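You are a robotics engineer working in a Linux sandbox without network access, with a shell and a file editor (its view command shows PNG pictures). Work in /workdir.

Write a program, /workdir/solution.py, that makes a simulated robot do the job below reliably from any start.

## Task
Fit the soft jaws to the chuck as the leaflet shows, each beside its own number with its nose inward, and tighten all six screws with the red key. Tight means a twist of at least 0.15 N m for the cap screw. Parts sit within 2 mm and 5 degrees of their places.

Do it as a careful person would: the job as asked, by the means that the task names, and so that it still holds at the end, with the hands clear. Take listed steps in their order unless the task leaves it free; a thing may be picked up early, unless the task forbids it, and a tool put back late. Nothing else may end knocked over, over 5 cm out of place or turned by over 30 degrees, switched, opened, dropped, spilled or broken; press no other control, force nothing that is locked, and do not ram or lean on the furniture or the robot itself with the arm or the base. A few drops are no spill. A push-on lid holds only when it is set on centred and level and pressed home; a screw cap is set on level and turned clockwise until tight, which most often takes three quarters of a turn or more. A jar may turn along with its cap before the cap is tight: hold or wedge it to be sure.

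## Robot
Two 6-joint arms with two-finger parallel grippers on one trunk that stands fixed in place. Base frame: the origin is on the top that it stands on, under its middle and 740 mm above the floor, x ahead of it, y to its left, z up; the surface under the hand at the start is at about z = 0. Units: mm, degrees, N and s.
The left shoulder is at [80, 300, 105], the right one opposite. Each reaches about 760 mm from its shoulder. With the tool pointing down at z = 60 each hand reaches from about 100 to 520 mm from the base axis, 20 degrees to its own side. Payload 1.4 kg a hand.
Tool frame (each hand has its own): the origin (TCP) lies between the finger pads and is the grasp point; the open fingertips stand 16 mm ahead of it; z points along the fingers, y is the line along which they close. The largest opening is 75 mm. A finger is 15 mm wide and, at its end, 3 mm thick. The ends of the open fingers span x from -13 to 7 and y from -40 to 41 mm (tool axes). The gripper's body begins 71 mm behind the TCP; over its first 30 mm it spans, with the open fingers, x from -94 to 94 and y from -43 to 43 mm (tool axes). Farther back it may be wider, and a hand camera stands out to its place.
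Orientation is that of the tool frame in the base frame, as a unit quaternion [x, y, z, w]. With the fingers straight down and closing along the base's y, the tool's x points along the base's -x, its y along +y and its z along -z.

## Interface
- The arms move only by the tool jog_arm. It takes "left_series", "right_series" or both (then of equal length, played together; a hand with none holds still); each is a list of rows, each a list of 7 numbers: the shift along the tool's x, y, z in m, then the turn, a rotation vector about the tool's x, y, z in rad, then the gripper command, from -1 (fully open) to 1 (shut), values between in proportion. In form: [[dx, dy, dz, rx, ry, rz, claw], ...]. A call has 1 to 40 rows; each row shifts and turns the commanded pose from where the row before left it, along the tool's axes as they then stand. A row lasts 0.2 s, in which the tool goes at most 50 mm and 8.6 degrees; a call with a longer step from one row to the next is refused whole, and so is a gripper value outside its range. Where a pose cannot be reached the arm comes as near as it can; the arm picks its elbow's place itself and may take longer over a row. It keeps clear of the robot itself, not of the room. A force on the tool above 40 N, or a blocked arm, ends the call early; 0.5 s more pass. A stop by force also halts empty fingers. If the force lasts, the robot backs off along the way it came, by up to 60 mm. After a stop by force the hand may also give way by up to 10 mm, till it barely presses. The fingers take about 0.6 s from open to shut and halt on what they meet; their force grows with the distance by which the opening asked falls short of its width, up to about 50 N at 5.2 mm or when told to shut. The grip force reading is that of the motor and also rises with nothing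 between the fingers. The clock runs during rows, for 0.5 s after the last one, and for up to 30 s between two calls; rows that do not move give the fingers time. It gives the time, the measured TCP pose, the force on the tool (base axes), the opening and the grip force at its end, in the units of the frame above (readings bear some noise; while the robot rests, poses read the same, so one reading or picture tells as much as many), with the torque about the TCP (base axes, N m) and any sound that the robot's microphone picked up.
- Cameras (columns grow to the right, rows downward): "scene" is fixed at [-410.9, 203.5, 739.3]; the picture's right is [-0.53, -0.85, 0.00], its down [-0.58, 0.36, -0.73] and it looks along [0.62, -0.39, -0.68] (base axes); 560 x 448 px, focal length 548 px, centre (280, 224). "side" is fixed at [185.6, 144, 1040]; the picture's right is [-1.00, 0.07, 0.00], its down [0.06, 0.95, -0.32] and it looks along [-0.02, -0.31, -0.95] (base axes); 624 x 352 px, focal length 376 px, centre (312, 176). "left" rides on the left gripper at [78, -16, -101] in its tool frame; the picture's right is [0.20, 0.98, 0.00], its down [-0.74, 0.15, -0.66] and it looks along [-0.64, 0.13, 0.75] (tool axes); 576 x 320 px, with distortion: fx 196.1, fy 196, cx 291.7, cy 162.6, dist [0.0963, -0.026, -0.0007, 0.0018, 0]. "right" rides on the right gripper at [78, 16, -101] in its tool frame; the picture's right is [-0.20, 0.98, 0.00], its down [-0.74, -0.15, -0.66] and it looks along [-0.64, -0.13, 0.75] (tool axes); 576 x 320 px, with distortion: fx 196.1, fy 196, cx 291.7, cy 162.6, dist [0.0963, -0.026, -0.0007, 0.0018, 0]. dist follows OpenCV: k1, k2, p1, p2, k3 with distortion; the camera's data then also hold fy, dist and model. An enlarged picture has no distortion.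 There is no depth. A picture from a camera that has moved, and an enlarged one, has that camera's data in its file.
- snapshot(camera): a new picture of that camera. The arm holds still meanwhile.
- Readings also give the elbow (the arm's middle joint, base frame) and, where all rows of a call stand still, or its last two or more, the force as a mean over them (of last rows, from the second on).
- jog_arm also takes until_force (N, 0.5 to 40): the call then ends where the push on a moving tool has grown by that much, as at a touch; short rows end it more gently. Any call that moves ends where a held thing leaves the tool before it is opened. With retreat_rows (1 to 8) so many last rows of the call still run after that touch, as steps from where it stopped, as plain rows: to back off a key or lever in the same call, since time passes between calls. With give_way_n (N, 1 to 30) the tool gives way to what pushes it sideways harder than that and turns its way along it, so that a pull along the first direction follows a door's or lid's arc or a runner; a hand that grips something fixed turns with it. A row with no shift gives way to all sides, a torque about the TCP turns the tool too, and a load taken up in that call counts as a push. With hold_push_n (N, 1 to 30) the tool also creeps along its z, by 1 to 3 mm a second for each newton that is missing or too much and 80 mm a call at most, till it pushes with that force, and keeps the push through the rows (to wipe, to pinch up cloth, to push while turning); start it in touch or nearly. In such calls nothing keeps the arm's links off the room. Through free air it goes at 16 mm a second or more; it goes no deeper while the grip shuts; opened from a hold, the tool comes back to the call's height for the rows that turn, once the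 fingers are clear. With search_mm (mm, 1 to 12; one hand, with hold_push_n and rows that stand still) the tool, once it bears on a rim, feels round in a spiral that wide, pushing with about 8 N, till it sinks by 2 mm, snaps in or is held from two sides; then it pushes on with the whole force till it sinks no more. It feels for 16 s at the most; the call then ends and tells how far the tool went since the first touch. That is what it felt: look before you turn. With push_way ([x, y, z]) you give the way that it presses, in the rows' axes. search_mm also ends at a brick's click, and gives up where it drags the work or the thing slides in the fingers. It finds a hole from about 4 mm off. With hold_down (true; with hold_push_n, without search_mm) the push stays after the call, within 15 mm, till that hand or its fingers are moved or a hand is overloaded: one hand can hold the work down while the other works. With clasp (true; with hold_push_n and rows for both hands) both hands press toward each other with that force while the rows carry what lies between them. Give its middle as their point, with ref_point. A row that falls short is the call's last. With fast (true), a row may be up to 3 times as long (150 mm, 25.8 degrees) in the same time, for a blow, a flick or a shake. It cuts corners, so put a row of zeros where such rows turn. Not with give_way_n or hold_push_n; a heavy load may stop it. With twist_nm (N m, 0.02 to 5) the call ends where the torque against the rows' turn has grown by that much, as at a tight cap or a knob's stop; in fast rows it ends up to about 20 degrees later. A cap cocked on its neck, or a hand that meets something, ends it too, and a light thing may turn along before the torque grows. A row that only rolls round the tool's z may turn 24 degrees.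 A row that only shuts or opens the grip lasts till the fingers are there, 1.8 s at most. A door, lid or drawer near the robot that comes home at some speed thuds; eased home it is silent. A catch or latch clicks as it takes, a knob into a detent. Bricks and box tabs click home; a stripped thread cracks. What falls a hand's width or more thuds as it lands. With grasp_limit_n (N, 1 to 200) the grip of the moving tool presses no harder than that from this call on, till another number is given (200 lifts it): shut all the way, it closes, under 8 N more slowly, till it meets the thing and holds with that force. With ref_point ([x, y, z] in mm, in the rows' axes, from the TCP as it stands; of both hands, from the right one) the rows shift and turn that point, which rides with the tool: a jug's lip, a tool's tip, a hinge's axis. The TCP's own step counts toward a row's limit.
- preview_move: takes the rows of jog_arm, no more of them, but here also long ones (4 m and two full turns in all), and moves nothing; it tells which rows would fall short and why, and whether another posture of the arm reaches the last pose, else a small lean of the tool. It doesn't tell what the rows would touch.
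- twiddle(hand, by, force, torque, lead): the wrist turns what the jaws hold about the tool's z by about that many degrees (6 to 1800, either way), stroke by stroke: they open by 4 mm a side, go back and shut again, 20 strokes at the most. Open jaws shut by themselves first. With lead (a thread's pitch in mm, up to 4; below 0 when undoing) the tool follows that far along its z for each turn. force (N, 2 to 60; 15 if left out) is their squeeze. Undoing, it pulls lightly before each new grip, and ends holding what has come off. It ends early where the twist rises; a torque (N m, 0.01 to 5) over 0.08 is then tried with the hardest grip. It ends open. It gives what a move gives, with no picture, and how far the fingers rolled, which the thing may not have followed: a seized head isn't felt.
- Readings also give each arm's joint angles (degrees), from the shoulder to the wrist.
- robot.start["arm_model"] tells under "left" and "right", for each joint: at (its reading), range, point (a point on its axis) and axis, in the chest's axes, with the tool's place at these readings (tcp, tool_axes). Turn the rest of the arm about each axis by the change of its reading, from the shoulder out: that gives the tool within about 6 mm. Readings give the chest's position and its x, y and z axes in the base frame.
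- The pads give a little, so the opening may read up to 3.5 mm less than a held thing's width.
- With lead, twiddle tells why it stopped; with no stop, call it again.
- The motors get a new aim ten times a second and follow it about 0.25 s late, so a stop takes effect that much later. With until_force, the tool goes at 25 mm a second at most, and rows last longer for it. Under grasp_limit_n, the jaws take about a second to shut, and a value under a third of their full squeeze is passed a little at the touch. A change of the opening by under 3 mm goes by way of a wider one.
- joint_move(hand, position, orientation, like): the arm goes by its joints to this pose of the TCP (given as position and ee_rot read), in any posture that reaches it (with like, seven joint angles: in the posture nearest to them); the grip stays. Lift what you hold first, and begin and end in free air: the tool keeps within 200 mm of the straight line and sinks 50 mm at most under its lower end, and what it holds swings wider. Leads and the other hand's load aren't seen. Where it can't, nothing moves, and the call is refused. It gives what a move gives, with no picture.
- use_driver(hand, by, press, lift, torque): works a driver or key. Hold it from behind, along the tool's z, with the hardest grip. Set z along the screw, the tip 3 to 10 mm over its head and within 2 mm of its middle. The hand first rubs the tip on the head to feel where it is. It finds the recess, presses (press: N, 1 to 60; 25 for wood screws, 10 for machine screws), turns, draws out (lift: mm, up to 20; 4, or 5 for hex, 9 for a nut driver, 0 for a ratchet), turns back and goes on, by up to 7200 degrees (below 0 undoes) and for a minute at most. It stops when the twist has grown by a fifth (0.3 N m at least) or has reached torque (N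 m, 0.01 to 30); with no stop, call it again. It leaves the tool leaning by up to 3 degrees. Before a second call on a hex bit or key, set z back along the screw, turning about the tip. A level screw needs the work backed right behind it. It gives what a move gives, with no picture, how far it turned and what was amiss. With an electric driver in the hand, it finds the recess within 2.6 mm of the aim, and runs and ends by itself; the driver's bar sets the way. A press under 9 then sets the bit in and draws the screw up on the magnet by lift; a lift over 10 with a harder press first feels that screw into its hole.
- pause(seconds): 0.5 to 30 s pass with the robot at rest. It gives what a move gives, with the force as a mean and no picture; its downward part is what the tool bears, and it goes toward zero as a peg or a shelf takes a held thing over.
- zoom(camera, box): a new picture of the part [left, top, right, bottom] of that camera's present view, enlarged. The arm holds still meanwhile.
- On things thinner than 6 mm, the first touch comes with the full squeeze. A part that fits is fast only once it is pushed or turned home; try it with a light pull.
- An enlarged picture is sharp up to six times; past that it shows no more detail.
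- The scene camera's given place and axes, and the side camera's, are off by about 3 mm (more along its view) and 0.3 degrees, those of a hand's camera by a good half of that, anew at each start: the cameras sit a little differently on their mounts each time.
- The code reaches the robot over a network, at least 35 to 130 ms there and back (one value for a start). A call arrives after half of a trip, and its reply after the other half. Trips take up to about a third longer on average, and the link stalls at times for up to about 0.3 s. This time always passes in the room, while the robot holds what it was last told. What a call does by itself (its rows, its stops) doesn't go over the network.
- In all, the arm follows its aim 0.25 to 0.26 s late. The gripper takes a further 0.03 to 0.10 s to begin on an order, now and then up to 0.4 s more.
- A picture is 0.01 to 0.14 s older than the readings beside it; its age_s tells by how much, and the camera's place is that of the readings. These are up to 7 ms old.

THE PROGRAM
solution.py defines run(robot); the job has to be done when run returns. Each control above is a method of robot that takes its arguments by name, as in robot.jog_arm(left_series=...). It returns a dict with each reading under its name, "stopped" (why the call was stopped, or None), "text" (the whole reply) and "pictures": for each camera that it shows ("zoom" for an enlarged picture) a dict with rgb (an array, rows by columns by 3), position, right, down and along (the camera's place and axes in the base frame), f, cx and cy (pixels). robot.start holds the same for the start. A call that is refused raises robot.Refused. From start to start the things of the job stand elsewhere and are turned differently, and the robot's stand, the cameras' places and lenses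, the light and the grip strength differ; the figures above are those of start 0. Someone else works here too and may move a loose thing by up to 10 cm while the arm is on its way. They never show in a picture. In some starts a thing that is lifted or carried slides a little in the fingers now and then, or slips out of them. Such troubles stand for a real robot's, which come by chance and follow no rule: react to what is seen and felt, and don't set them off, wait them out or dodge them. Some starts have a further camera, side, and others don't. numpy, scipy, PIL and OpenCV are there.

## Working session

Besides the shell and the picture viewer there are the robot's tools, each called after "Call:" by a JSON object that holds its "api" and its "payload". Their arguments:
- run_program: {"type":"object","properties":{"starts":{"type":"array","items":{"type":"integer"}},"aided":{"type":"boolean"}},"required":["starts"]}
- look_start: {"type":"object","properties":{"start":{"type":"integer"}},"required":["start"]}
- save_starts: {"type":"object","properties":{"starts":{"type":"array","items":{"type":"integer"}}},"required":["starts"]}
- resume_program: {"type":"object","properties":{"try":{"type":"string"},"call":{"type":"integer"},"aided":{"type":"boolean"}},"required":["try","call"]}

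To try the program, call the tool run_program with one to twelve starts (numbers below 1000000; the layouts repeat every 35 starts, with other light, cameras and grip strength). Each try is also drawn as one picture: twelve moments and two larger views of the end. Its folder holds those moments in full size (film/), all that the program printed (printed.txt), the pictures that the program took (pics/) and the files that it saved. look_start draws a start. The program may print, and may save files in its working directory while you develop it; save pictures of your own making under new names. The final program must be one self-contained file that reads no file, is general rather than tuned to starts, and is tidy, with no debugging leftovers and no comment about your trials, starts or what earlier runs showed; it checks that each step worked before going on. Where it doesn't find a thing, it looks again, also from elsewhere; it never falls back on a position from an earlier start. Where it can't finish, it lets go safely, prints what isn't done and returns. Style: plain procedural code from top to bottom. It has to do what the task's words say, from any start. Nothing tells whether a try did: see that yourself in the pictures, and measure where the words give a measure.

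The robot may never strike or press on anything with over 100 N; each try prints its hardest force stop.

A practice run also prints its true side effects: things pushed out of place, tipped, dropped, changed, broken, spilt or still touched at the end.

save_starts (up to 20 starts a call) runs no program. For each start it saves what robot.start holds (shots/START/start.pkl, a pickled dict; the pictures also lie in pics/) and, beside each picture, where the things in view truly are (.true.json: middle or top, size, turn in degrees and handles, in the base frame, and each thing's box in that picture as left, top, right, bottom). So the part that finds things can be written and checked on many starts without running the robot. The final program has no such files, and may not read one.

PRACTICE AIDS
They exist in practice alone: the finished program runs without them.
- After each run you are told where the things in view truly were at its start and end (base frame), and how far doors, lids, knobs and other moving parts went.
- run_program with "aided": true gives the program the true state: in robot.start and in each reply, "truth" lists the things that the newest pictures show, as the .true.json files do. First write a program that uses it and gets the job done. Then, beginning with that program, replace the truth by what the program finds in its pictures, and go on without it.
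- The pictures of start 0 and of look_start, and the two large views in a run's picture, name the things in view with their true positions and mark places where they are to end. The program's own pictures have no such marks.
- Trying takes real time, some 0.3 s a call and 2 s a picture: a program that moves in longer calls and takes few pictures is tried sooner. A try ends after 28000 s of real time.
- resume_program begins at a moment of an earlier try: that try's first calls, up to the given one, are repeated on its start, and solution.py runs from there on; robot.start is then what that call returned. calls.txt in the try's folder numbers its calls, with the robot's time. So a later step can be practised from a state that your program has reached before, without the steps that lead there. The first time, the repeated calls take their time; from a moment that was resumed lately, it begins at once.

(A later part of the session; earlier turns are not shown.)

```bash
cd /workdir; ls; ls dev tmp | head -120; wc -l dev/m*.py dev/rec.py
```

```text
dev
pics
runs
shots
solution.py
start0
tmp
dev:
__pycache__
ba.py
base.py
dbg.py
head.txt
kin.py
m1.py
m10.py
m2.py
m3.py
m4.py
m5.py
m6.py
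m7.py
m8.py
m9.py
rec.py
vis.py
x1.py

tmp:
a.jpg
b.jpg
build.py
cal.py
cal2.py
cal3.py
cal5.pkl
cal5b.pkl
ck.py
clean.py
dev_029
dev_034
dev_035
dev_041
dev_042
e1.py
e2.py
e3.py
e4.py
e5.py
e6.py
e7.py
ed.py
fake.py
fr.py
grip.py
jm.py
k1.py
k10.py
k2.py
k3.py
k4.py
k5.py
k6.py
k7.py
k8.py
k9.py
kh.py
lg.py
mast.py
mont.py
mount.py
pr.py
pr2.py
pr3.py
rect.py
sb.pkl
scene_0.jpg
scene_1.jpg
scene_2.jpg
scene_3.jpg
sheet.py
side_0.jpg
side_1.jpg
side_2.jpg
side_3.jpg
sm.py
t1.py
t2.py
t3.py
t4.py
tab.py
tb.py
tl.py
tl2.py
tl3.py
tri.py
v.py
wd.py
win.py
   279 dev/m1.py
   100 dev/m10.py
   244 dev/m2.py
   173 dev/m3.py
   221 dev/m4.py
   366 dev/m5.py
   110 dev/m6.py
   256 dev/m7.py
   153 dev/m8.py
   209 dev/m9.py
    59 dev/rec.py
  2170 total
```

```bash
cd /workdir; cat dev/m7.py
```

```text
from m6 import *

# ---------------------------------------------------------------- the key

SOCKET, PROUD, PITCH, WORK_TILT = 4.3, 6.5, 1.25, 35.


def mouth_of(hole):
    return apply(hole.jaw.pose, (hole.x, 0, 30))


def key_hold(tilt):
    """The tool's pose in the key's frame when the fingers hold its handle, at this angle to its shaft."""
    R = facing(0 * tilt, tilt)
    return frame([-12, 0, 99] - R @ [0, 0, -6], R)


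def key_tilt(arm):
    return np.arctan2(arm.grip[2, 0], -arm.grip[2, 2]) / DEG


def check_key(arm):
    """Measure how the key lies in the hand, in pictures of its handle and its tip. Returns the latter."""
    key, spread = arm.held, (5, 2, 5, 1, 5, 1)
    for _ in range(2):
        pose = held_pose(arm)
        handle, tip = (prepare(look(arm, points)) for points in (apply(pose, np.c_[tuple(grid((-40, 40), (-9, 9), (82, 110)))]), box_about(pose[:3, 3], 22)))
        found = locate(handle, key, [pose @ frame(100 * UP, spin(1, a * DEG)) @ frame(-100 * UP) for a in (0, -3, 3, -6, 6)], 4, spread, False)
        found = fit([handle, tip], found.pose, key.outline, spread, reaches=(5, 3, 2.5, 2.5))
        dbg("      key", round(found.share, 2), found.count, between(pose, found.pose) / D6, "gap", arm.gap)
        if found.share > .72:
            key.pose, arm.grip = found.pose, inverse(true_pose(arm)) @ found.pose
            return tip
        check_grip(arm, 24, (15, 2, 15, 1, 15, 1))
    return tip


def take_key(arm, key):
    """Hold the key deep between the fingers, along its handle, and draw it out."""
    yaw, tilt = grid((0, -8, 8, -16, 16), np.arange(WORK_TILT, 76, 5))
    holds, turns = key_hold(tilt), frame(R=spin(2, yaw * DEG))
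    merits = merit(*rate_stack(arm, key.pose @ turns @ holds, (0, 25, 55), 44, [key]), (12, 10)) - tilt / 60 - np.abs(yaw) / 40
    best = np.argmax(merits)
    if merits[best] < -5:
        raise Trouble("the key is out of reach")
    set_gap(arm, 44)
    travel(arm, shifted(key.pose @ turns[best] @ holds[best] @ frame((0, 0, -50)), 25 * UP))
    picture, found = sight(arm, key, 16)
    dbg("key hover", yaw[best], tilt[best], found.share, found.count, between(key.pose, found.pose) / D6, found.doubt)
    if found.share < .55:
        lose(arm, key, "isn't where it was seen")
    key.pose = flat(*apply(found.pose, (0, 0, 90)) - 90 * UP, yaw_of(found.pose))
    key.home, key.tilt, key.outline = key.pose @ turns[best], tilt[best], make_key(key.pose).outline
    T = key.home @ holds[best]
    glide(arm, shifted(T, 8 * UP) @ frame((0, 0, -30)))
    heed(arm, .6)
    glide(arm, T, 5)
    close_on(arm, key, key.home, (14, 21))
    check_key(arm)
    key.home = flat(*tip_of(arm), yaw_of(key.home))
    glide(arm, shifted(T, 55 * UP), 5)
    check_key(arm)


def swivel_key(arm, tilt):
    """Change the key's angle to the fingers: grip it lightly and lever its shaft against a jaw's side."""
    back, holds = np.sign(key_tilt(arm) - tilt), key_hold(np.linspace(key_tilt(arm), tilt, 9))
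    holds = shifted(holds, (inverse(arm.grip) - holds[0])[:3, 3])
    levering = shifted(holds, np.linspace(0, -12 * back - 2, 9)[:, None] * [1, 0, 0])
    walls = np.array([jaw.pose @ flat(-4, side * 16.4, 6, 90 * side * back + a) for jaw in of_kind(arm, "jaw") for side in (-1, 1) for a in (0, -12, 12)])
    merits = np.min([merit(*rate_stack(arm, walls @ hold, (0, 45), 18, []), (15, 10)) for hold in levering[[0, -1]]], 0) - (np.arange(len(walls)) % 3 > 0) / 4
    if merits.max() < -5:
        raise Trouble("there is no room to swivel the key")
    wall = walls[np.argmax(merits)]
    clear = wall @ frame((8 * back, 0, 0))
    travel(arm, shifted(clear, 45 * UP) @ holds[0])
    glide(arm, clear @ holds[0], 6)
    glide(arm, wall @ holds[0], 3)
    play(arm, [arm.aim] * 3, grasp_limit_n=10)
    follow(arm, joints_for(arm, wall @ levering))
    play(arm, [arm.aim] * 3, grasp_limit_n=200)
    arm.grip = inverse(holds[-1])
    glide(arm, clear @ holds[-1], 5)
    glide(arm, shifted(clear, 45 * UP) @ holds[-1])
    check_key(arm)
    dbg("swivel", merits.max(), tilt, key_tilt(arm))


def feel_in(arm, mouth, yaw):
    """Set the tip down here and there about the mouth of a hole, till it goes in."""
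    for k in range(24):
        spot = mouth + spin(2, yaw * DEG) @ (polar(np.sqrt(k), 137.5 * k) * [1.6, 1.1, 0])
        steer(arm, straight(arm, mouth[2] + 5, yaw) + [station(spot + z * UP, yaw, push) for z, push in ((5, 0), (5, 0), (3, 0), (1, 1), (0, 4), (-1, 8), (-2, 8), (-2, 8))])
        dbg("   feel", k, spin(2, -yaw * DEG) @ (tip_of(arm) - mouth))
        if goes_on_down(arm, mouth[2], yaw):
            return True
    return False


def put_key(arm):
    key, home = arm.held, arm.held.home
    yaw, foot = yaw_of(home), home[:3, 3]
    for more in (0, 2, 4):
        if merit(*rate_stack(arm, (home @ inverse(arm.grip))[None], (0, 25, 55), 44, []))[0] < 0:
            swivel_key(arm, key.tilt + more)
    travel(arm, shifted(home, 55 * UP) @ inverse(arm.grip))
    check_key(arm)
    settle(arm, shifted(home, 46 * UP) @ inverse(arm.grip), arm.grip[:3, 3])
    if not feel_in(arm, foot + 40 * UP, yaw):
        steer(arm, straight(arm, foot[2] + 55, yaw))
        raise Trouble("the key doesn't find its holder")
    steer(arm, straight(arm, foot[2] + .5, yaw))
    dbg("key down", tip_of(arm) - foot)
    if tip_of(arm)[2] > foot[2] + 12:
        steer(arm, straight(arm, foot[2] + 55, yaw))
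        raise Trouble("the key sticks in its holder")
    key.outline = make_key(home, 36).outline
    let_go(arm, 44)
    glide(arm, shifted(aimed_pose(arm) @ frame((0, 0, -50)), 25 * UP))
    found = sight(arm, key, 12)[1]
    dbg("key home", found.share, found.count)
    if found.share < .55:
        lose(arm, key, "doesn't stand in its holder")


def plan_strokes(arm, head):
    """The yaws between which the arm can turn the key on this screw; at the end it may lean a little."""
    yaws = bearing_of(arm, head) + np.arange(-80, 81)
    poses = frame(head, spin(2, yaws * DEG)) @ inverse(arm.grip)
    spare = room(joints_for(arm, poses))
    free = clearance(arm, joints_for(arm, shifted(poses, -8 * UP)), None, of_kind(arm, "jaw", "screw"), False)
    for n in (120, 70):
        merits = [min(spare[i] + .5, spare[i - n:i].min() + 2.5, free[i - n:i + 1].min() - 3) for i in range(n, len(yaws))]
        dbg("plan strokes", n, max(merits))
        if max(merits) > 0:
            start = yaws[n + np.argmax(np.minimum(merits, 9) - np.abs(np.arange(len(merits)) - len(merits) / 2) / 100)]
            return start, start - n
    raise Trouble("there is no room to turn the key")


def twist_on(arm):
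    """The torque that the key's tip meets."""
    force, moment = (np.array(arm.reading[arm.hand + name], float) for name in ("_ft_force", "_moment"))
    return (moment + np.cross((true_pose(arm)[:3, 3] - tip_of(arm)) / 1000, force))[2]


def rock(place, yaw):
    return [station(place + polar(r, 90 * i), yaw + a, 12) for i, (a, r) in enumerate(zip((4, 4, -5, -5, 0), (1, 1, 1, 1, 0)))]


def head_of(hole, jaw_pose):
    return apply(jaw_pose, (hole.x, 0, 30 + PROUD - min(hole.turned * PITCH / 360, 5)))


def sight_head(arm, hole):
    """Look at the key and the jaw. Returns the top of the screw's head, and whether the jaw was made out."""
    picture = check_key(arm)
    for thing in of_kind(arm, "screw", "key"):
        cover_thing(picture, thing, 1.)
    found = locate(picture, hole.jaw, [hole.jaw.pose], 7, (4, 4, 4, 1.5, 1.5, 2), False)
    seen = found.share > .7 and found.count > 20
    dbg("      jaw", round(found.share, 2), found.count, spin(2, -yaw_of(held_pose(arm)) * DEG) @ (head_of(hole, found.pose) - head_of(hole, hole.jaw.pose)))
    return head_of(hole, found.pose if seen else hole.jaw.pose), seen


def drag_in(arm, head, yaw):
    """Drag the leaning tip over the head till its edge catches, then rock it upright and round till it drops."""
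    spare = room(joints_for(arm, station(head, yaw, 0, polar(8, yaw))[0] @ inverse(arm.grip)))
    ahead = yaw + 180 * (spare < 0 and spare < room(joints_for(arm, station(head, yaw, 0, polar(-8, yaw))[0] @ inverse(arm.grip))))
    way = polar(1, ahead)
    steer(arm, [station(head - 2 * way + z * UP, yaw, 0, lean * way) for z, lean in ((5, 4), (4, 8), (3, 8))])
    heed(arm, .5)
    cone = [station(head + polar(2, ahead + a), yaw, 9, polar(lean, ahead + a)) for a, lean in zip(range(0, 480, 60), np.linspace(7, 0, 8))]
    steer(arm, [station(head + x * way, yaw, push, 8 * way) for x, push in ((-2, 3), (-2, 9), (0, 9), (2, 9), (4, 9), (4, 9))] + cone + rock(head, yaw))


def find_socket(arm, hole, yaw, start):
    """Set the key into the screw, first at this yaw, and see that it is in."""
    for k in range(7):
        now, above = held_yaw(arm, yaw), head_of(hole, hole.jaw.pose) + 6 * UP
        steer(arm, straight(arm, above[2], now) + swing(above, now, yaw, 8) + [station(above, yaw)])
        head = sight_head(arm, hole)[0]
        drag_in(arm, head + min(k / 2, 1.5) * polar(1, arm.dice.uniform(0, 360)), yaw)
        for turned in (0, 33, 66):
            seen_head, seen = sight_head(arm, hole)
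            x, y, z = spin(2, -yaw * DEG) @ (tip_of(arm) - seen_head) + SOCKET * UP
            dbg("   entry", k, turned, np.array([x, y, z]), spin(2, -yaw * DEG) @ (tip_of(arm) - head), round(held_yaw(arm, yaw) - yaw))
            if seen and np.hypot(x, y) < 2.8 and -2.5 < z < 2 and z + x < 2.6:
                return
            if np.hypot(x, y) > 3.5 or turned == 66 or yaw - turned < start - 40:
                break
            if not steer(arm, [station(head + polar(1, 90 * i), yaw - turned - 5.5 * i, 12) for i in range(7)], twist_nm=.25):
                steer(arm, rock(head, yaw - turned - 33))
        yaw = yaw if k == 0 else start
    steer(arm, straight(arm, head[2] + 15, held_yaw(arm, yaw)))
    raise Trouble("the key doesn't find a screw's socket")


def has_crept(arm, limit):
    """Whether the key's handle has worked its way that far out of its place between the fingers."""
    handle = np.array([0, 0, KEY - 10])
    crept = apply(key_hold(key_tilt(arm)) @ arm.grip, handle) - handle
    dbg("      crept", crept, round(key_tilt(arm), 1))
    return np.linalg.norm(crept * [.5, 1, 1]) > limit


def grip_anew(arm, yaw):
    """While the key stands in a socket, open the fingers and shut them at the right place again."""
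    key = arm.held
    steer(arm, [station(tip_of(arm), yaw)] * 2)
    pose = flat(*tip_of(arm), yaw)
    let_go(arm, 28)
    goal = joints_for(arm, pose @ key_hold(WORK_TILT))
    follow(arm, [np.clip(goal, LOW, HIGH)] * 2)
    follow(arm, [np.clip(2 * goal - arm.q, LOW, HIGH)] * 2)
    close_on(arm, key, pose, (14, 21))
    check_key(arm)


def wring(arm, yaw, end):
    """Turn on by a little at a time, till the twist is well past what is asked."""
    tip = tip_of(arm)
    for more in (3, 6, 9, 12):
        if yaw - more > end - 4:
            steer(arm, [station(tip, yaw - more, 8)] * 2)
            dbg("   wring", more, round(twist_on(arm), 2))
            if more > 3 and twist_on(arm) > .34:
                steer(arm, [station(tip, held_yaw(arm, yaw) + 4)] * 2)
                return True
    return False


def tighten(arm, hole):
    """Turn one screw down in strokes till it is tight."""
    for _ in range(3):
        if abs(key_tilt(arm) - WORK_TILT) > 6:
            swivel_key(arm, WORK_TILT)
    start, end = plan_strokes(arm, head_of(hole, hole.jaw.pose))
    travel(arm, flat(*mouth_of(hole) + 24 * UP, start) @ inverse(arm.grip))
    yaw = start
    for _ in range(45):
        find_socket(arm, hole, yaw, start)
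        if has_crept(arm, 3) or abs(key_tilt(arm) - WORK_TILT) > 5:
            grip_anew(arm, held_yaw(arm, yaw))
        first, before = held_yaw(arm, yaw), tip_of(arm)
        stop = first - end > 10 and steer(arm, swing(before, first, end, 7.5, 12), twist_nm=.25)
        last = held_yaw(arm, yaw)
        hole.turned += first - last
        dbg("   stroke", round(hole.turned), tip_of(arm) - before, round(last - end), round(twist_on(arm), 2), bool(stop))
        hole.tight = bool(stop) and wring(arm, last, end)
        if hole.tight or hole.turned > 2600:
            break
        yaw = last + 60 * ((start - last + 3) // 60)
    steer(arm, straight(arm, mouth_of(hole)[2] + 20, held_yaw(arm, yaw)))
    if not hole.tight:
        raise Trouble("a screw doesn't get tight")
```

```bash
cd /workdir; cat dev/m1.py dev/m2.py
```

```text
import cv2
import numpy as np
from functools import partial
from types import SimpleNamespace as Bag
from scipy.optimize import least_squares
from scipy.spatial.transform import Rotation

# ---------------------------------------------------------------- geometry

DEG = np.pi / 180
UP = np.array([0., 0., 1.])
DOWNWARD = np.diag([-1., 1., -1.])
def dbg(*a):  # DBG
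    print(*a, file=open("dbg.txt", "a"))  # DBG
D6 = np.array([1, 1, 1, DEG, DEG, DEG])  # DBG


def turn(vector):
    return cv2.Rodrigues(np.asarray(vector, float))[0]


def turn_of(R):
    return Rotation.from_matrix(R).as_rotvec()


def spin(axis, angle):
    """Rotation matrices about a coordinate axis (0, 1, 2), for any array of angles in radians."""
    angle = np.asarray(angle, float)
    i, j = (axis + 1) % 3, (axis + 2) % 3
    R = np.zeros(angle.shape + (3, 3))
    R[..., axis, axis] = 1
    R[..., i, i] = R[..., j, j] = np.cos(angle)
    R[..., j, i] = np.sin(angle)
    R[..., i, j] = -R[..., j, i]
    return R


def frame(p=(0, 0, 0), R=np.eye(3)):
    p, R = np.asarray(p, float), np.asarray(R, float)
    T = np.zeros(np.broadcast_shapes(p.shape[:-1], R.shape[:-2]) + (4, 4))
    T[..., :3, :3], T[..., :3, 3], T[..., 3, 3] = R, p, 1
    return T


def inverse(T):
    return np.linalg.inv(T)


def apply(T, points):
    return np.asarray(points, float) @ np.swapaxes(T[..., :3, :3], -1, -2) + (T[..., None, :3, 3] if T.ndim > 2 else T[:3, 3])


def nudge(v):
    return frame(v[:3], turn(v[3:]))


def between(A, B):
    D = inverse(A) @ B
    return np.r_[D[:3, 3], turn_of(D[:3, :3])]


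def shifted(T, by):
    return frame(by) @ T


def flat(x, y, z, yaw):
    return frame((x, y, z), spin(2, yaw * DEG))


def yaw_of(T):
    return np.arctan2(T[1, 0], T[0, 0]) / DEG


def wrap(angle, period=360):
    return (angle + period / 2) % period - period / 2


def unit(v):
    return v / (np.linalg.norm(v, axis=-1, keepdims=True) + 1e-12)


def polar(radius, angle, z=0.):
    return np.stack(np.broadcast_arrays(radius * np.cos(angle * DEG), radius * np.sin(angle * DEG), z), -1)


def facing(yaw, tilt, lean=0.):
    """Tool axes: fingers down, tilted toward the heading (camera below them) and leant sideways."""
    return spin(2, np.asarray(yaw) * DEG) @ spin(1, -np.asarray(tilt) * DEG) @ DOWNWARD @ spin(0, np.asarray(lean) * DEG)


def grid(*axes):
    return [a.ravel().astype(float) for a in np.meshgrid(*axes, indexing="ij")]


# ---------------------------------------------------------------- the arm

LOW = np.array([-140, -86, 24, -86, -80, -116]) * DEG
HIGH = np.array([140, 110, 170, 86.5, 80, 116]) * DEG
SLACK = np.array([.2, .27, .33, .3, .3, .25]) * DEG
GIVE = np.array([1, 1, 1, 7., 7, 7])


class Trouble(Exception):
    """A step that can't be done as it was begun."""


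def read_pose(reading, hand):
    return frame(reading[hand + "_position"], Rotation.from_quat(reading[hand + "_ee_rot"]).as_matrix())


def make_arm(robot, hand):
    """Link lengths and camera mount from the robot's own description."""
    start = robot.start
    model, picture = start["arm_model"][hand], start["pictures"][hand]
    chest = np.array(start["chest position"], float)
    point, axis = np.array(model["point"], float), unit(np.array(model["axis"], float))
    axes = Rotation.from_matrix(np.array(model["tool_axes"]).T).as_matrix()
    wrist = point[5] + axis[5] * ((point[6] - point[5]) @ axis[5])
    upper, fore = point[3] - point[1], point[4] - point[3]
    arm = Bag(robot=robot, hand=hand, base=point[0, :2], height=point[1, 2] + chest[2],
              offset=np.linalg.norm((point[1] - point[0])[:2]), upper=np.linalg.norm(upper), fore=np.linalg.norm(fore),
              crook=model["at"][3] * DEG - np.arctan2(np.cross(upper, fore) @ axis[3], upper @ fore),
              neck=np.linalg.norm(wrist - point[4]), tcp=axes.T @ (np.array(model["tcp"]) - wrist))
    tool = frame(start[hand + "_position"], axes)
    arm.lens = {k: picture[k] for k in ("f", "cx", "cy", "dist")}
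    arm.size = picture["rgb"].shape[1::-1]
    arm.stated_mount = arm.mount = inverse(tool) @ camera_pose(picture)
    arm.bias, arm.sag, arm.lift = np.zeros(6), np.zeros(6), 0.
    arm.claw, arm.held, arm.samples, arm.blocked, arm.floor = -1., None, [], [], 105.
    arm.dice = np.random.default_rng(0)
    take_reading(arm, start)
    arm.aim, arm.way = arm.q.copy(), np.zeros(6)
    return arm


def forward(arm, q, links=False):
    q = np.asarray(q, float)
    yaw = spin(2, q[..., 0])

    def link(pitch, length):
        return length * (yaw @ spin(1, pitch))[..., 2]
    pitch = q[..., 1] + q[..., 2] + q[..., 3] - np.pi
    shoulder = np.r_[arm.base, arm.height] + arm.offset * yaw[..., 0]
    elbow = shoulder + link(q[..., 1], arm.upper)
    hinge = elbow + link(q[..., 1] + q[..., 2] - arm.crook, arm.fore)
    wrist = hinge - link(pitch, arm.neck)
    neck = yaw @ spin(1, pitch) @ DOWNWARD
    R = neck @ spin(0, q[..., 4]) @ spin(2, q[..., 5])
    T = frame(wrist + R @ arm.tcp, R)
    return (T, shoulder, elbow, hinge, wrist, neck) if links else T


def backward(arm, T):
    R = T[..., :3, :3]
    wrist = T[..., :3, 3] - R @ arm.tcp
    dx, dy = wrist[..., 0] - arm.base[0], wrist[..., 1] - arm.base[1]
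    yaw = np.arctan2(dy, dx)
    M = spin(2, -yaw) @ R
    pitch = np.arctan2(-M[..., 0, 2], -M[..., 2, 2])
    r = np.hypot(dx, dy) - arm.offset + arm.neck * np.sin(pitch)
    z = wrist[..., 2] - arm.height + arm.neck * np.cos(pitch)
    bend = np.arccos(np.clip((r * r + z * z - arm.upper ** 2 - arm.fore ** 2) / (2 * arm.upper * arm.fore), -1, 1))
    shoulder = np.arctan2(r, z) - np.arctan2(arm.fore * np.sin(bend), arm.upper + arm.fore * np.cos(bend))
    elbow = bend + arm.crook
    return np.stack([yaw, shoulder, elbow, wrap(pitch + np.pi - shoulder - elbow, 2 * np.pi),
                     np.arcsin(np.clip(-M[..., 1, 2], -1, 1)), np.arctan2(M[..., 1, 0], M[..., 1, 1])], -1)


def droop(arm, q):
    """Lever of the hand's weight about each joint, in units of 100 mm."""
    T, shoulder, elbow, hinge, wrist, neck = forward(arm, q, True)
    weight = wrist + 90 * T[..., :3, 2]

    def lever(point, axis):
        return -(np.cross(axis, weight - point))[..., 2] / 100
    zero = np.zeros(np.shape(q)[:-1])
    side = neck[..., 1]
    return np.stack([zero, lever(shoulder, side), lever(elbow, side), lever(hinge, side), lever(wrist, neck[..., 0]), zero], -1)


def true_pose(arm, q=None):
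    q = arm.q if q is None else q
    return shifted(forward(arm, q + arm.bias + arm.sag * droop(arm, q)), arm.lift * UP)


def joints_for(arm, T):
    """The joint readings at which the tool truly stands at T."""
    q = backward(arm, shifted(T, -arm.lift * UP))
    return q - arm.bias - arm.sag * droop(arm, q)


def room(q):
    """Degrees left to the nearest joint limit."""
    return np.minimum(q - LOW, HIGH - q).min(-1) / DEG


def take_reading(arm, reading):
    arm.reading = reading
    arm.q = backward(arm, read_pose(reading, arm.hand))
    arm.gap = reading[arm.hand + "_finger_gap"]


def lose(arm, thing, why):
    """Forget a thing that isn't where it was, but remember where to begin looking for it."""
    arm.things[:] = [t for t in arm.things if t is not thing]
    arm.hints[thing.kind] = thing.pose[:3, 3]
    raise Trouble("the %s %s" % (thing.kind, why))


def play(arm, aims, **options):
    """Send joint aims as rows of jog_arm. Returns why it stopped, or None."""
    path = [arm.aim]
    for q in aims:
        n = 1
        while True:
            part = path[-1] + (q - path[-1]) * np.arange(n + 1)[:, None] / n
            T = forward(arm, part)
            D = inverse(T[:-1]) @ T[1:]
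            if np.linalg.norm(D[:, :3, 3], axis=1).max() < 45 and np.linalg.norm(turn_of(D[:, :3, :3]), axis=1).max() < 8.3 * DEG:
                break
            n += 1
        path += list(part[1:])
    path = np.array(path)
    T = forward(arm, path)
    D = inverse(T[:-1]) @ T[1:]
    rows = np.c_[D[:, :3, 3] / 1000, turn_of(D[:, :3, :3]), np.full(len(D), arm.claw)].tolist()
    for k in range(0, len(rows), 40):
        reading = arm.robot.jog_arm(**{arm.hand + "_series": rows[k:k + 40]}, **options)
        take_reading(arm, reading)
        stop, dropped = reading["stopped"], arm.held and arm.gap < arm.held.width - 3.5
        if "out of reach" in reading["text"]: dbg("SHORT", [l for l in reading["text"].split("\n") if "out of reach" in l])  # DBG
        if "out of reach" in reading["text"]:
            stop = "out of reach"
        if stop or dropped:
            dbg("STOP", stop, arm.gap, arm.q / DEG)
            arm.aim, arm.way = arm.q.copy(), np.zeros(6)
        if dropped:
            thing, arm.held = arm.held, None
            thing.pose, arm.claw = true_pose(arm) @ arm.grip, -.2
            play(arm, [arm.aim] * 2)
            lose(arm, thing, "slipped from the fingers")
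        if stop:
            if not options or stop == "out of reach":
                arm.blocked.append(path[min(np.argmin(np.abs(path - arm.q).max(1)) + 1, len(path) - 1)])
            return stop
    for step in np.diff(path, axis=0):
        arm.way = np.clip(arm.way + step / SLACK, -1, 1)
    arm.aim = path[-1]
    return None


def camera_pose(picture):
    axes = np.c_[picture["right"], picture["down"], picture["along"]]
    return frame(picture["position"], Rotation.from_matrix(axes).as_matrix())


def lens_pixels(arm, X):
    """Pixels, in the hand camera's plain picture, of points given in its own frame."""
    x = X[..., :2] / np.maximum(X[..., 2:], 1)
    r2 = np.minimum((x * x).sum(-1, keepdims=True), 3.5)
    k = arm.lens["dist"]
    return arm.lens["f"] * x * (1 + k[0] * r2 + k[1] * r2 * r2) + [arm.lens["cx"], arm.lens["cy"]]


def zoom_box(size, pixels, pad):
    size = np.array(size, float)
    low, high = np.clip(pixels.min(0) - pad, 0, size), np.clip(pixels.max(0) + pad, 0, size)
    half = size / 2 * np.clip(((high - low) / size).max(), 1 / 6, 1)
    middle = np.clip((low + high) / 2, half, size - half)
    return [int(round(v)) for v in np.r_[middle - half, middle + half]]


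def look(arm, points=None, pad=8, box=None):
    """An enlarged picture of the hand camera that holds these points of the room."""
    pose = true_pose(arm) @ arm.mount
    if box is None:
        box = zoom_box(arm.size, lens_pixels(arm, apply(inverse(pose), points)), pad)
    picture = arm.robot.zoom(camera=arm.hand, box=box)["pictures"]["zoom"]
    return Bag(rgb=picture["rgb"], f=picture["f"], cx=picture["cx"], cy=picture["cy"], pose=pose, q=arm.q.copy(), gap=arm.gap)
from m1 import *

# ---------------------------------------------------------------- fitting outlines to pictures
# An outline is an array with a row per edge point: place, tangent, outward direction, the colour
# weights by which the inside exceeds the outside (zeros: any contrast), and the normal of its face.

DARK, LIGHT, ANY = (-.33, -.34, -.33), (.33, .34, .33), (0, 0, 0)
HUES = [(1, -.7, -.3), (.5, .5, -1), (-1, .2, .8)]


def edge_rows(places, tangents, outward, colour, face):
    places = np.atleast_2d(places)
    return np.hstack([np.broadcast_to(np.asarray(a, float), places.shape) for a in (places, tangents, outward, colour, face)])


def ring(middle, radius, colour, n=24, start=0, end=360, face=UP):
    a = (start + (end - start) * (np.arange(n) + .5) / n) * DEG
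    out = np.c_[np.cos(a), np.sin(a), 0 * a]
    return edge_rows(np.array(middle) + radius * out, np.cross(UP, out), out, colour, face)


def segment(a, b, outward, colour, n=6, face=(0, 0, 0)):
    a, b = np.array(a, float), np.array(b, float)
    return edge_rows(a + (b - a) * (np.arange(n)[:, None] + 1) / (n + 1), unit(b - a), outward, colour, face)


def patch(middle, u, v, colour, n=6, sides=(0, 1, 2, 3)):
    """The border of a rectangle with half sides u and v; it faces along u x v."""
    middle, u, v = (np.array(a, float) for a in (middle, u, v))
    borders = [(u, v), (v, u), (-u, v), (-v, u)]
    return np.vstack([segment(middle + o - t, middle + o + t, unit(o), colour, n, unit(np.cross(u, v))) for o, t in [borders[k] for k in sides]])


def barrel(eye, radius, low, high, colour, n=8):
    """The two silhouette lines of a cylinder about the z axis, seen from eye."""
    toward = np.arctan2(eye[1], eye[0]) / DEG
    half = np.arccos(min(1, radius / max(np.hypot(eye[0], eye[1]), 1e-6))) / DEG
    return np.vstack([segment(polar(radius, a, low), polar(radius, a, high), polar(1, a), colour, n) for a in (toward - half, toward + half)])


def pixels(picture, X):
    return picture.f * X[..., :2] / np.maximum(X[..., 2:], 10) + [picture.cx - .5, picture.cy - .5]


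def project(picture, points):
    return pixels(picture, apply(inverse(picture.pose), points))


def rays(picture, u):
    u = np.asarray(u, float)
    d = np.concatenate([(u - [picture.cx - .5, picture.cy - .5]) / picture.f, np.ones(u.shape[:-1] + (1,))], -1)
    return unit(d @ picture.pose[:3, :3].T)


def at_height(picture, u, z):
    d, eye = rays(picture, u), picture.pose[:3, 3]
    return eye + d * (z - eye[2]) / np.minimum(d[..., 2:], -1e-3)


def sample(image, u):
    grid_u = u.reshape(u.shape[0], -1, 2).astype("f4")
    return cv2.remap(image, grid_u[..., 0], grid_u[..., 1], cv2.INTER_LINEAR, borderMode=cv2.BORDER_REPLICATE).reshape(*u.shape[:-1], -1)


def in_sight(picture, X):
    """Which points of the camera's frame lie in the picture and are not behind the hand."""
    u = pixels(picture, X)
    h, w = picture.rgb.shape[:2]
    ok = (X[..., 2] > 20) & (u[..., 0] > 3) & (u[..., 0] < w - 4) & (u[..., 1] > 3) & (u[..., 1] < h - 4)
    ok[ok] = picture.hidden[u[ok][:, 1].astype(int), u[ok][:, 0].astype(int)] == 0
    return ok


def lay_outline(picture, T, outline):
    """The outline's points that the picture can show: rows, their numbers, pixels and outward normals."""
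    C = inverse(picture.pose) @ T
    eye = inverse(C)[:3, 3]
    rows = outline(eye) if callable(outline) else outline
    X = apply(C, rows[:, :3])
    faced = (unit(eye - rows[:, :3]) * rows[:, 12:]).sum(1) >= .12 * np.abs(rows[:, 12:]).max(1)
    index = np.nonzero(faced & in_sight(picture, X))[0]
    rows, X = rows[index], X[index]
    u = pixels(picture, X)
    along, out = (pixels(picture, X + .05 * rows[:, k:k + 3] @ C[:3, :3].T) - u for k in (3, 6))
    normal = unit(along[:, ::-1] * [1, -1])
    return rows, index, u, normal * np.where((normal * out).sum(1) < 0, -1, 1)[:, None]


def contrast(change, colour, share):
    return np.where(np.abs(colour).sum(1)[:, None] > 0, np.einsum("nkc,nc->nk", change, colour), share * np.linalg.norm(change, axis=2))


def blurred(picture, sigma):
    if sigma not in picture.blurs:
        picture.blurs[sigma] = cv2.GaussianBlur(picture.rgb.astype("f4"), (0, 0), sigma)
    return picture.blurs[sigma]


def find_edges(picture, u, normal, colour, reach):
    """Distance along each normal to the best edge within reach, and its strength."""
    s = np.arange(-int(reach * 2) - 3, int(reach * 2) + 4) / 2
    line, side = u[:, None] + s[None, :, None] * normal[:, None], 1.5 * (normal[:, ::-1] * [1, -1])[:, None]
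    profile = sum(sample(blurred(picture, 1.), line + k * side) for k in (-1, 0, 1)) / 3
    g, s = contrast((profile[:, :-4] - profile[:, 4:]) / 2, colour, .58), s[2:-2]
    peak = (g[:, 1:-1] >= g[:, :-2]) & (g[:, 1:-1] > g[:, 2:])
    merit = np.sqrt(np.maximum(g[:, 1:-1], 0)) * (1 - .5 * (s[1:-1] / (reach + .5)) ** 2)
    k, i = np.argmax(np.where(peak, merit, -1), axis=1) + 1, np.arange(len(u))
    a, b, c, peak = g[i, k - 1], g[i, k], g[i, k + 1], peak[i, k - 1]
    return s[k] + peak * .25 * (a - c) / np.minimum(a - 2 * b + c, -1e-6), b * peak


def edge_slopes(picture, T, places, targets, normal):
    """Pixel misses of outline points, and how they change with a small move of the thing."""
    C = inverse(picture.pose) @ T
    X = apply(C, places)
    g = (picture.f / X[:, 2:] * np.c_[normal, -(normal * X[:, :2]).sum(1) / X[:, 2]]) @ C[:3, :3]
    return ((targets - pixels(picture, X)) * normal).sum(1), np.c_[g, np.cross(places, g)]


def fit(pictures, prior, outline, spread, start=None, reaches=(9, 6, 4, 2.5, 2.5), weak=1.2):
    """The pose that lays the outline on the pictures' edges. spread: trust in the prior (mm, degrees)."""
    T = prior if start is None else start
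    trust = np.diag(1 / np.r_[spread[:3], np.array(spread[3:]) * DEG] ** 2)
    for reach in reaches:
        found, shown = [], 0
        for picture in pictures:
            rows, index, u, normal = lay_outline(picture, T, outline)
            shown += len(rows)
            if len(rows):
                s, strength = find_edges(picture, u, normal, rows[:, 9:12], reach)
                k = strength > weak
                found.append((picture, rows[k, :3], (u + s[:, None] * normal)[k], normal[k], np.minimum(strength[k] / (4 * weak), 1), index[k]))
        if sum(len(f[1]) for f in found) < 6:
            return Bag(pose=T, share=0., count=0, shown=shown, doubt=np.full(6, 99.), found=[])
        for k in range(4):
            H, b, misses = trust.copy(), -trust @ between(prior, T), []
            for picture, places, targets, normal, weight, _ in found:
                miss, J = edge_slopes(picture, T, places, targets, normal)
                weight = weight / (1 + (miss / (reach * (.4 if k else .8))) ** 2) ** 2
                H += J.T @ (J * weight[:, None])
                b += J.T @ (weight * miss)
                misses.append(miss)
            T = T @ nudge(np.linalg.solve(H, b))
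    count = int((np.abs(np.concatenate(misses)) < 1.2).sum())
    return Bag(pose=T, share=count / shown, count=count, shown=shown, found=found, information=H,
               doubt=np.sqrt(np.diag(np.linalg.inv(H))) / [1, 1, 1, DEG, DEG, DEG])


def slide(picture, poses, outline, span, level=None):
    """Of these poses, each slid over the picture by up to span pixels, the best on its edges: (score, pose)."""
    sigma = max(1., round(span / 12))
    image = blurred(picture, sigma)
    slope = [cv2.Sobel(image, -1, 1 - k, k) * (sigma / 8) * (picture.hidden == 0)[..., None] for k in (0, 1)]
    for g in slope:
        g[[0, -1]] = g[:, [0, -1]] = 0
    steps = np.arange(-np.ceil(span / sigma), np.ceil(span / sigma) + 1) * sigma
    shifts = np.c_[tuple(grid(steps, steps))]
    best, eye = (-1., poses[0]), picture.pose[:3, 3]
    open_view = Bag(**{**vars(picture), "hidden": np.zeros_like(picture.hidden)})
    for T in poses:
        rows, _, u, normal = lay_outline(open_view, T, outline)
        if len(rows) < 8:
            continue
        where = u[:, None] + shifts
        change = -sum(sample(slope[k], where) * normal[:, k, None, None] for k in (0, 1))
        score = np.tanh(contrast(change, rows[:, 9:12], .3) / 5).sum(0) / (len(rows) + 8)
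        k = np.argmax(score)
        if score[k] > best[0]:
            middle = apply(T, rows[:, :3].mean(0))
            target = project(picture, middle) + shifts[k]
            moved = eye + rays(picture, target) * np.linalg.norm(middle - eye) if level is None else at_height(picture, target, middle[2])
            best = score[k], shifted(T, moved - middle)
    return best


def hand_shapes(gap):
    """Convex pieces of the hand, in the tool's frame."""
    finger = np.array([[6, 0, 17], [6, 3, 17], [-6, 0, 17], [-6, 3, 17], [7, 0, -50], [7, 23, -50], [-60, 0, -27], [-60, 16, -27], [-97, 0, -42], [-97, 23, -42], [-97, 23, -55], [-97, 0, -55]], float) + [0, gap / 2, 0]
    wide = max(43, gap / 2 + 24)
    return [finger, finger * [1, -1, 1], np.c_[tuple(grid([-97, 8], [-wide, wide], [-76, -50]))]]


def cover(picture, points, margin=0, mask=None):
    """Mark the convex hull of these points as hidden."""
    mask = picture.hidden if mask is None else mask
    hull = cv2.convexHull(np.clip(project(picture, points), -8000, 8000).round().astype("i4"))
    cv2.fillConvexPoly(mask, hull, 1)
    if margin:
        cv2.polylines(mask, [hull], True, 1, 2 * int(margin) + 1)


def prepare(picture, mount=None):
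    picture.blurs, picture.hidden = {}, np.zeros(picture.rgb.shape[:2], "u1")
    if mount is not None:
        for shape in hand_shapes(picture.gap):
            cover(picture, apply(picture.pose @ inverse(mount), shape), 2 + picture.f / 110)
    return picture


def drum(eye, radius, low, high, colour, n=8, ends=(1, 1), chamfer=0.):
    """The silhouette of a cylinder about the z axis, with its lower and upper end where asked."""
    toward = np.arctan2(eye[1], eye[0]) / DEG
    rows = [barrel(eye, radius, low, high, colour, n)]
    for z, wanted, near in ((low, ends[0], eye[2] > low), (high, ends[1], eye[2] < high)):
        if wanted:
            middle = toward + (0 if near else 180)
            rows.append(ring((0, 0, z), radius - chamfer, colour, 10, middle - 75, middle + 75, (0, 0, 0)))
    return np.vstack(rows)


def unless_overlapped(rows, eye, inside):
    """Turn away the rows whose line of sight passes through another piece."""
    way = unit(rows[:, :3] - eye)
    crossed = inside(rows[:, None, :3] + np.arange(-45, 45, 1.5)[:, None] * way[:, None]).any(1)
    rows[crossed, 12:] = way[crossed]
    return rows


def in_drum(radius, low, high):
    return lambda P: (P[..., 0] ** 2 + P[..., 1] ** 2 < radius ** 2) & (P[..., 2] > low) & (P[..., 2] < high)


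def rounded_box(eye, middle, half, radius, colour, counts):
    """The silhouette lines of a box with rounded edges."""
    core, rows = np.array(half, float) - radius, []
    for k in range(3):
        i, j, axis = (k + 1) % 3, (k + 2) % 3, np.eye(3)[k]
        for si, sj in zip(*grid((-1, 1), (-1, 1))):
            corner = np.zeros(3)
            corner[i], corner[j] = si * core[i], sj * core[j]
            view = (eye - middle - corner) * (1 - axis)
            out = unit(np.cross(axis, view))
            out *= np.sign(out[i] * si + out[j] * sj)
            lean = radius / max(np.linalg.norm(view), radius)
            out = out * np.sqrt(1 - lean ** 2) + unit(view) * lean
            on_rim = out[i] * si > -.02 and out[j] * sj > -.02
            place = middle + corner + radius * out
            rows.append(segment(place - axis * core[k], place + axis * core[k], out, colour, counts[k], (0, 0, 0) if on_rim else -unit(view)))
    for signs in np.c_[tuple(grid(*[(-1, 1)] * 3))]:
        view = eye - middle - signs * core
        across, lean = unit(np.cross(view, UP)), radius / max(np.linalg.norm(view), radius)
        out = polar(np.sqrt(1 - lean ** 2), np.arange(0, 360, 15), lean) @ [across, np.cross(unit(view), across), unit(view)]
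        rows.append(edge_rows(middle + signs * core + radius * out, unit(np.cross(view, out)), out, colour, -unit(view) * (out * signs < 0).any(1)[:, None]))
    return np.vstack(rows)
```

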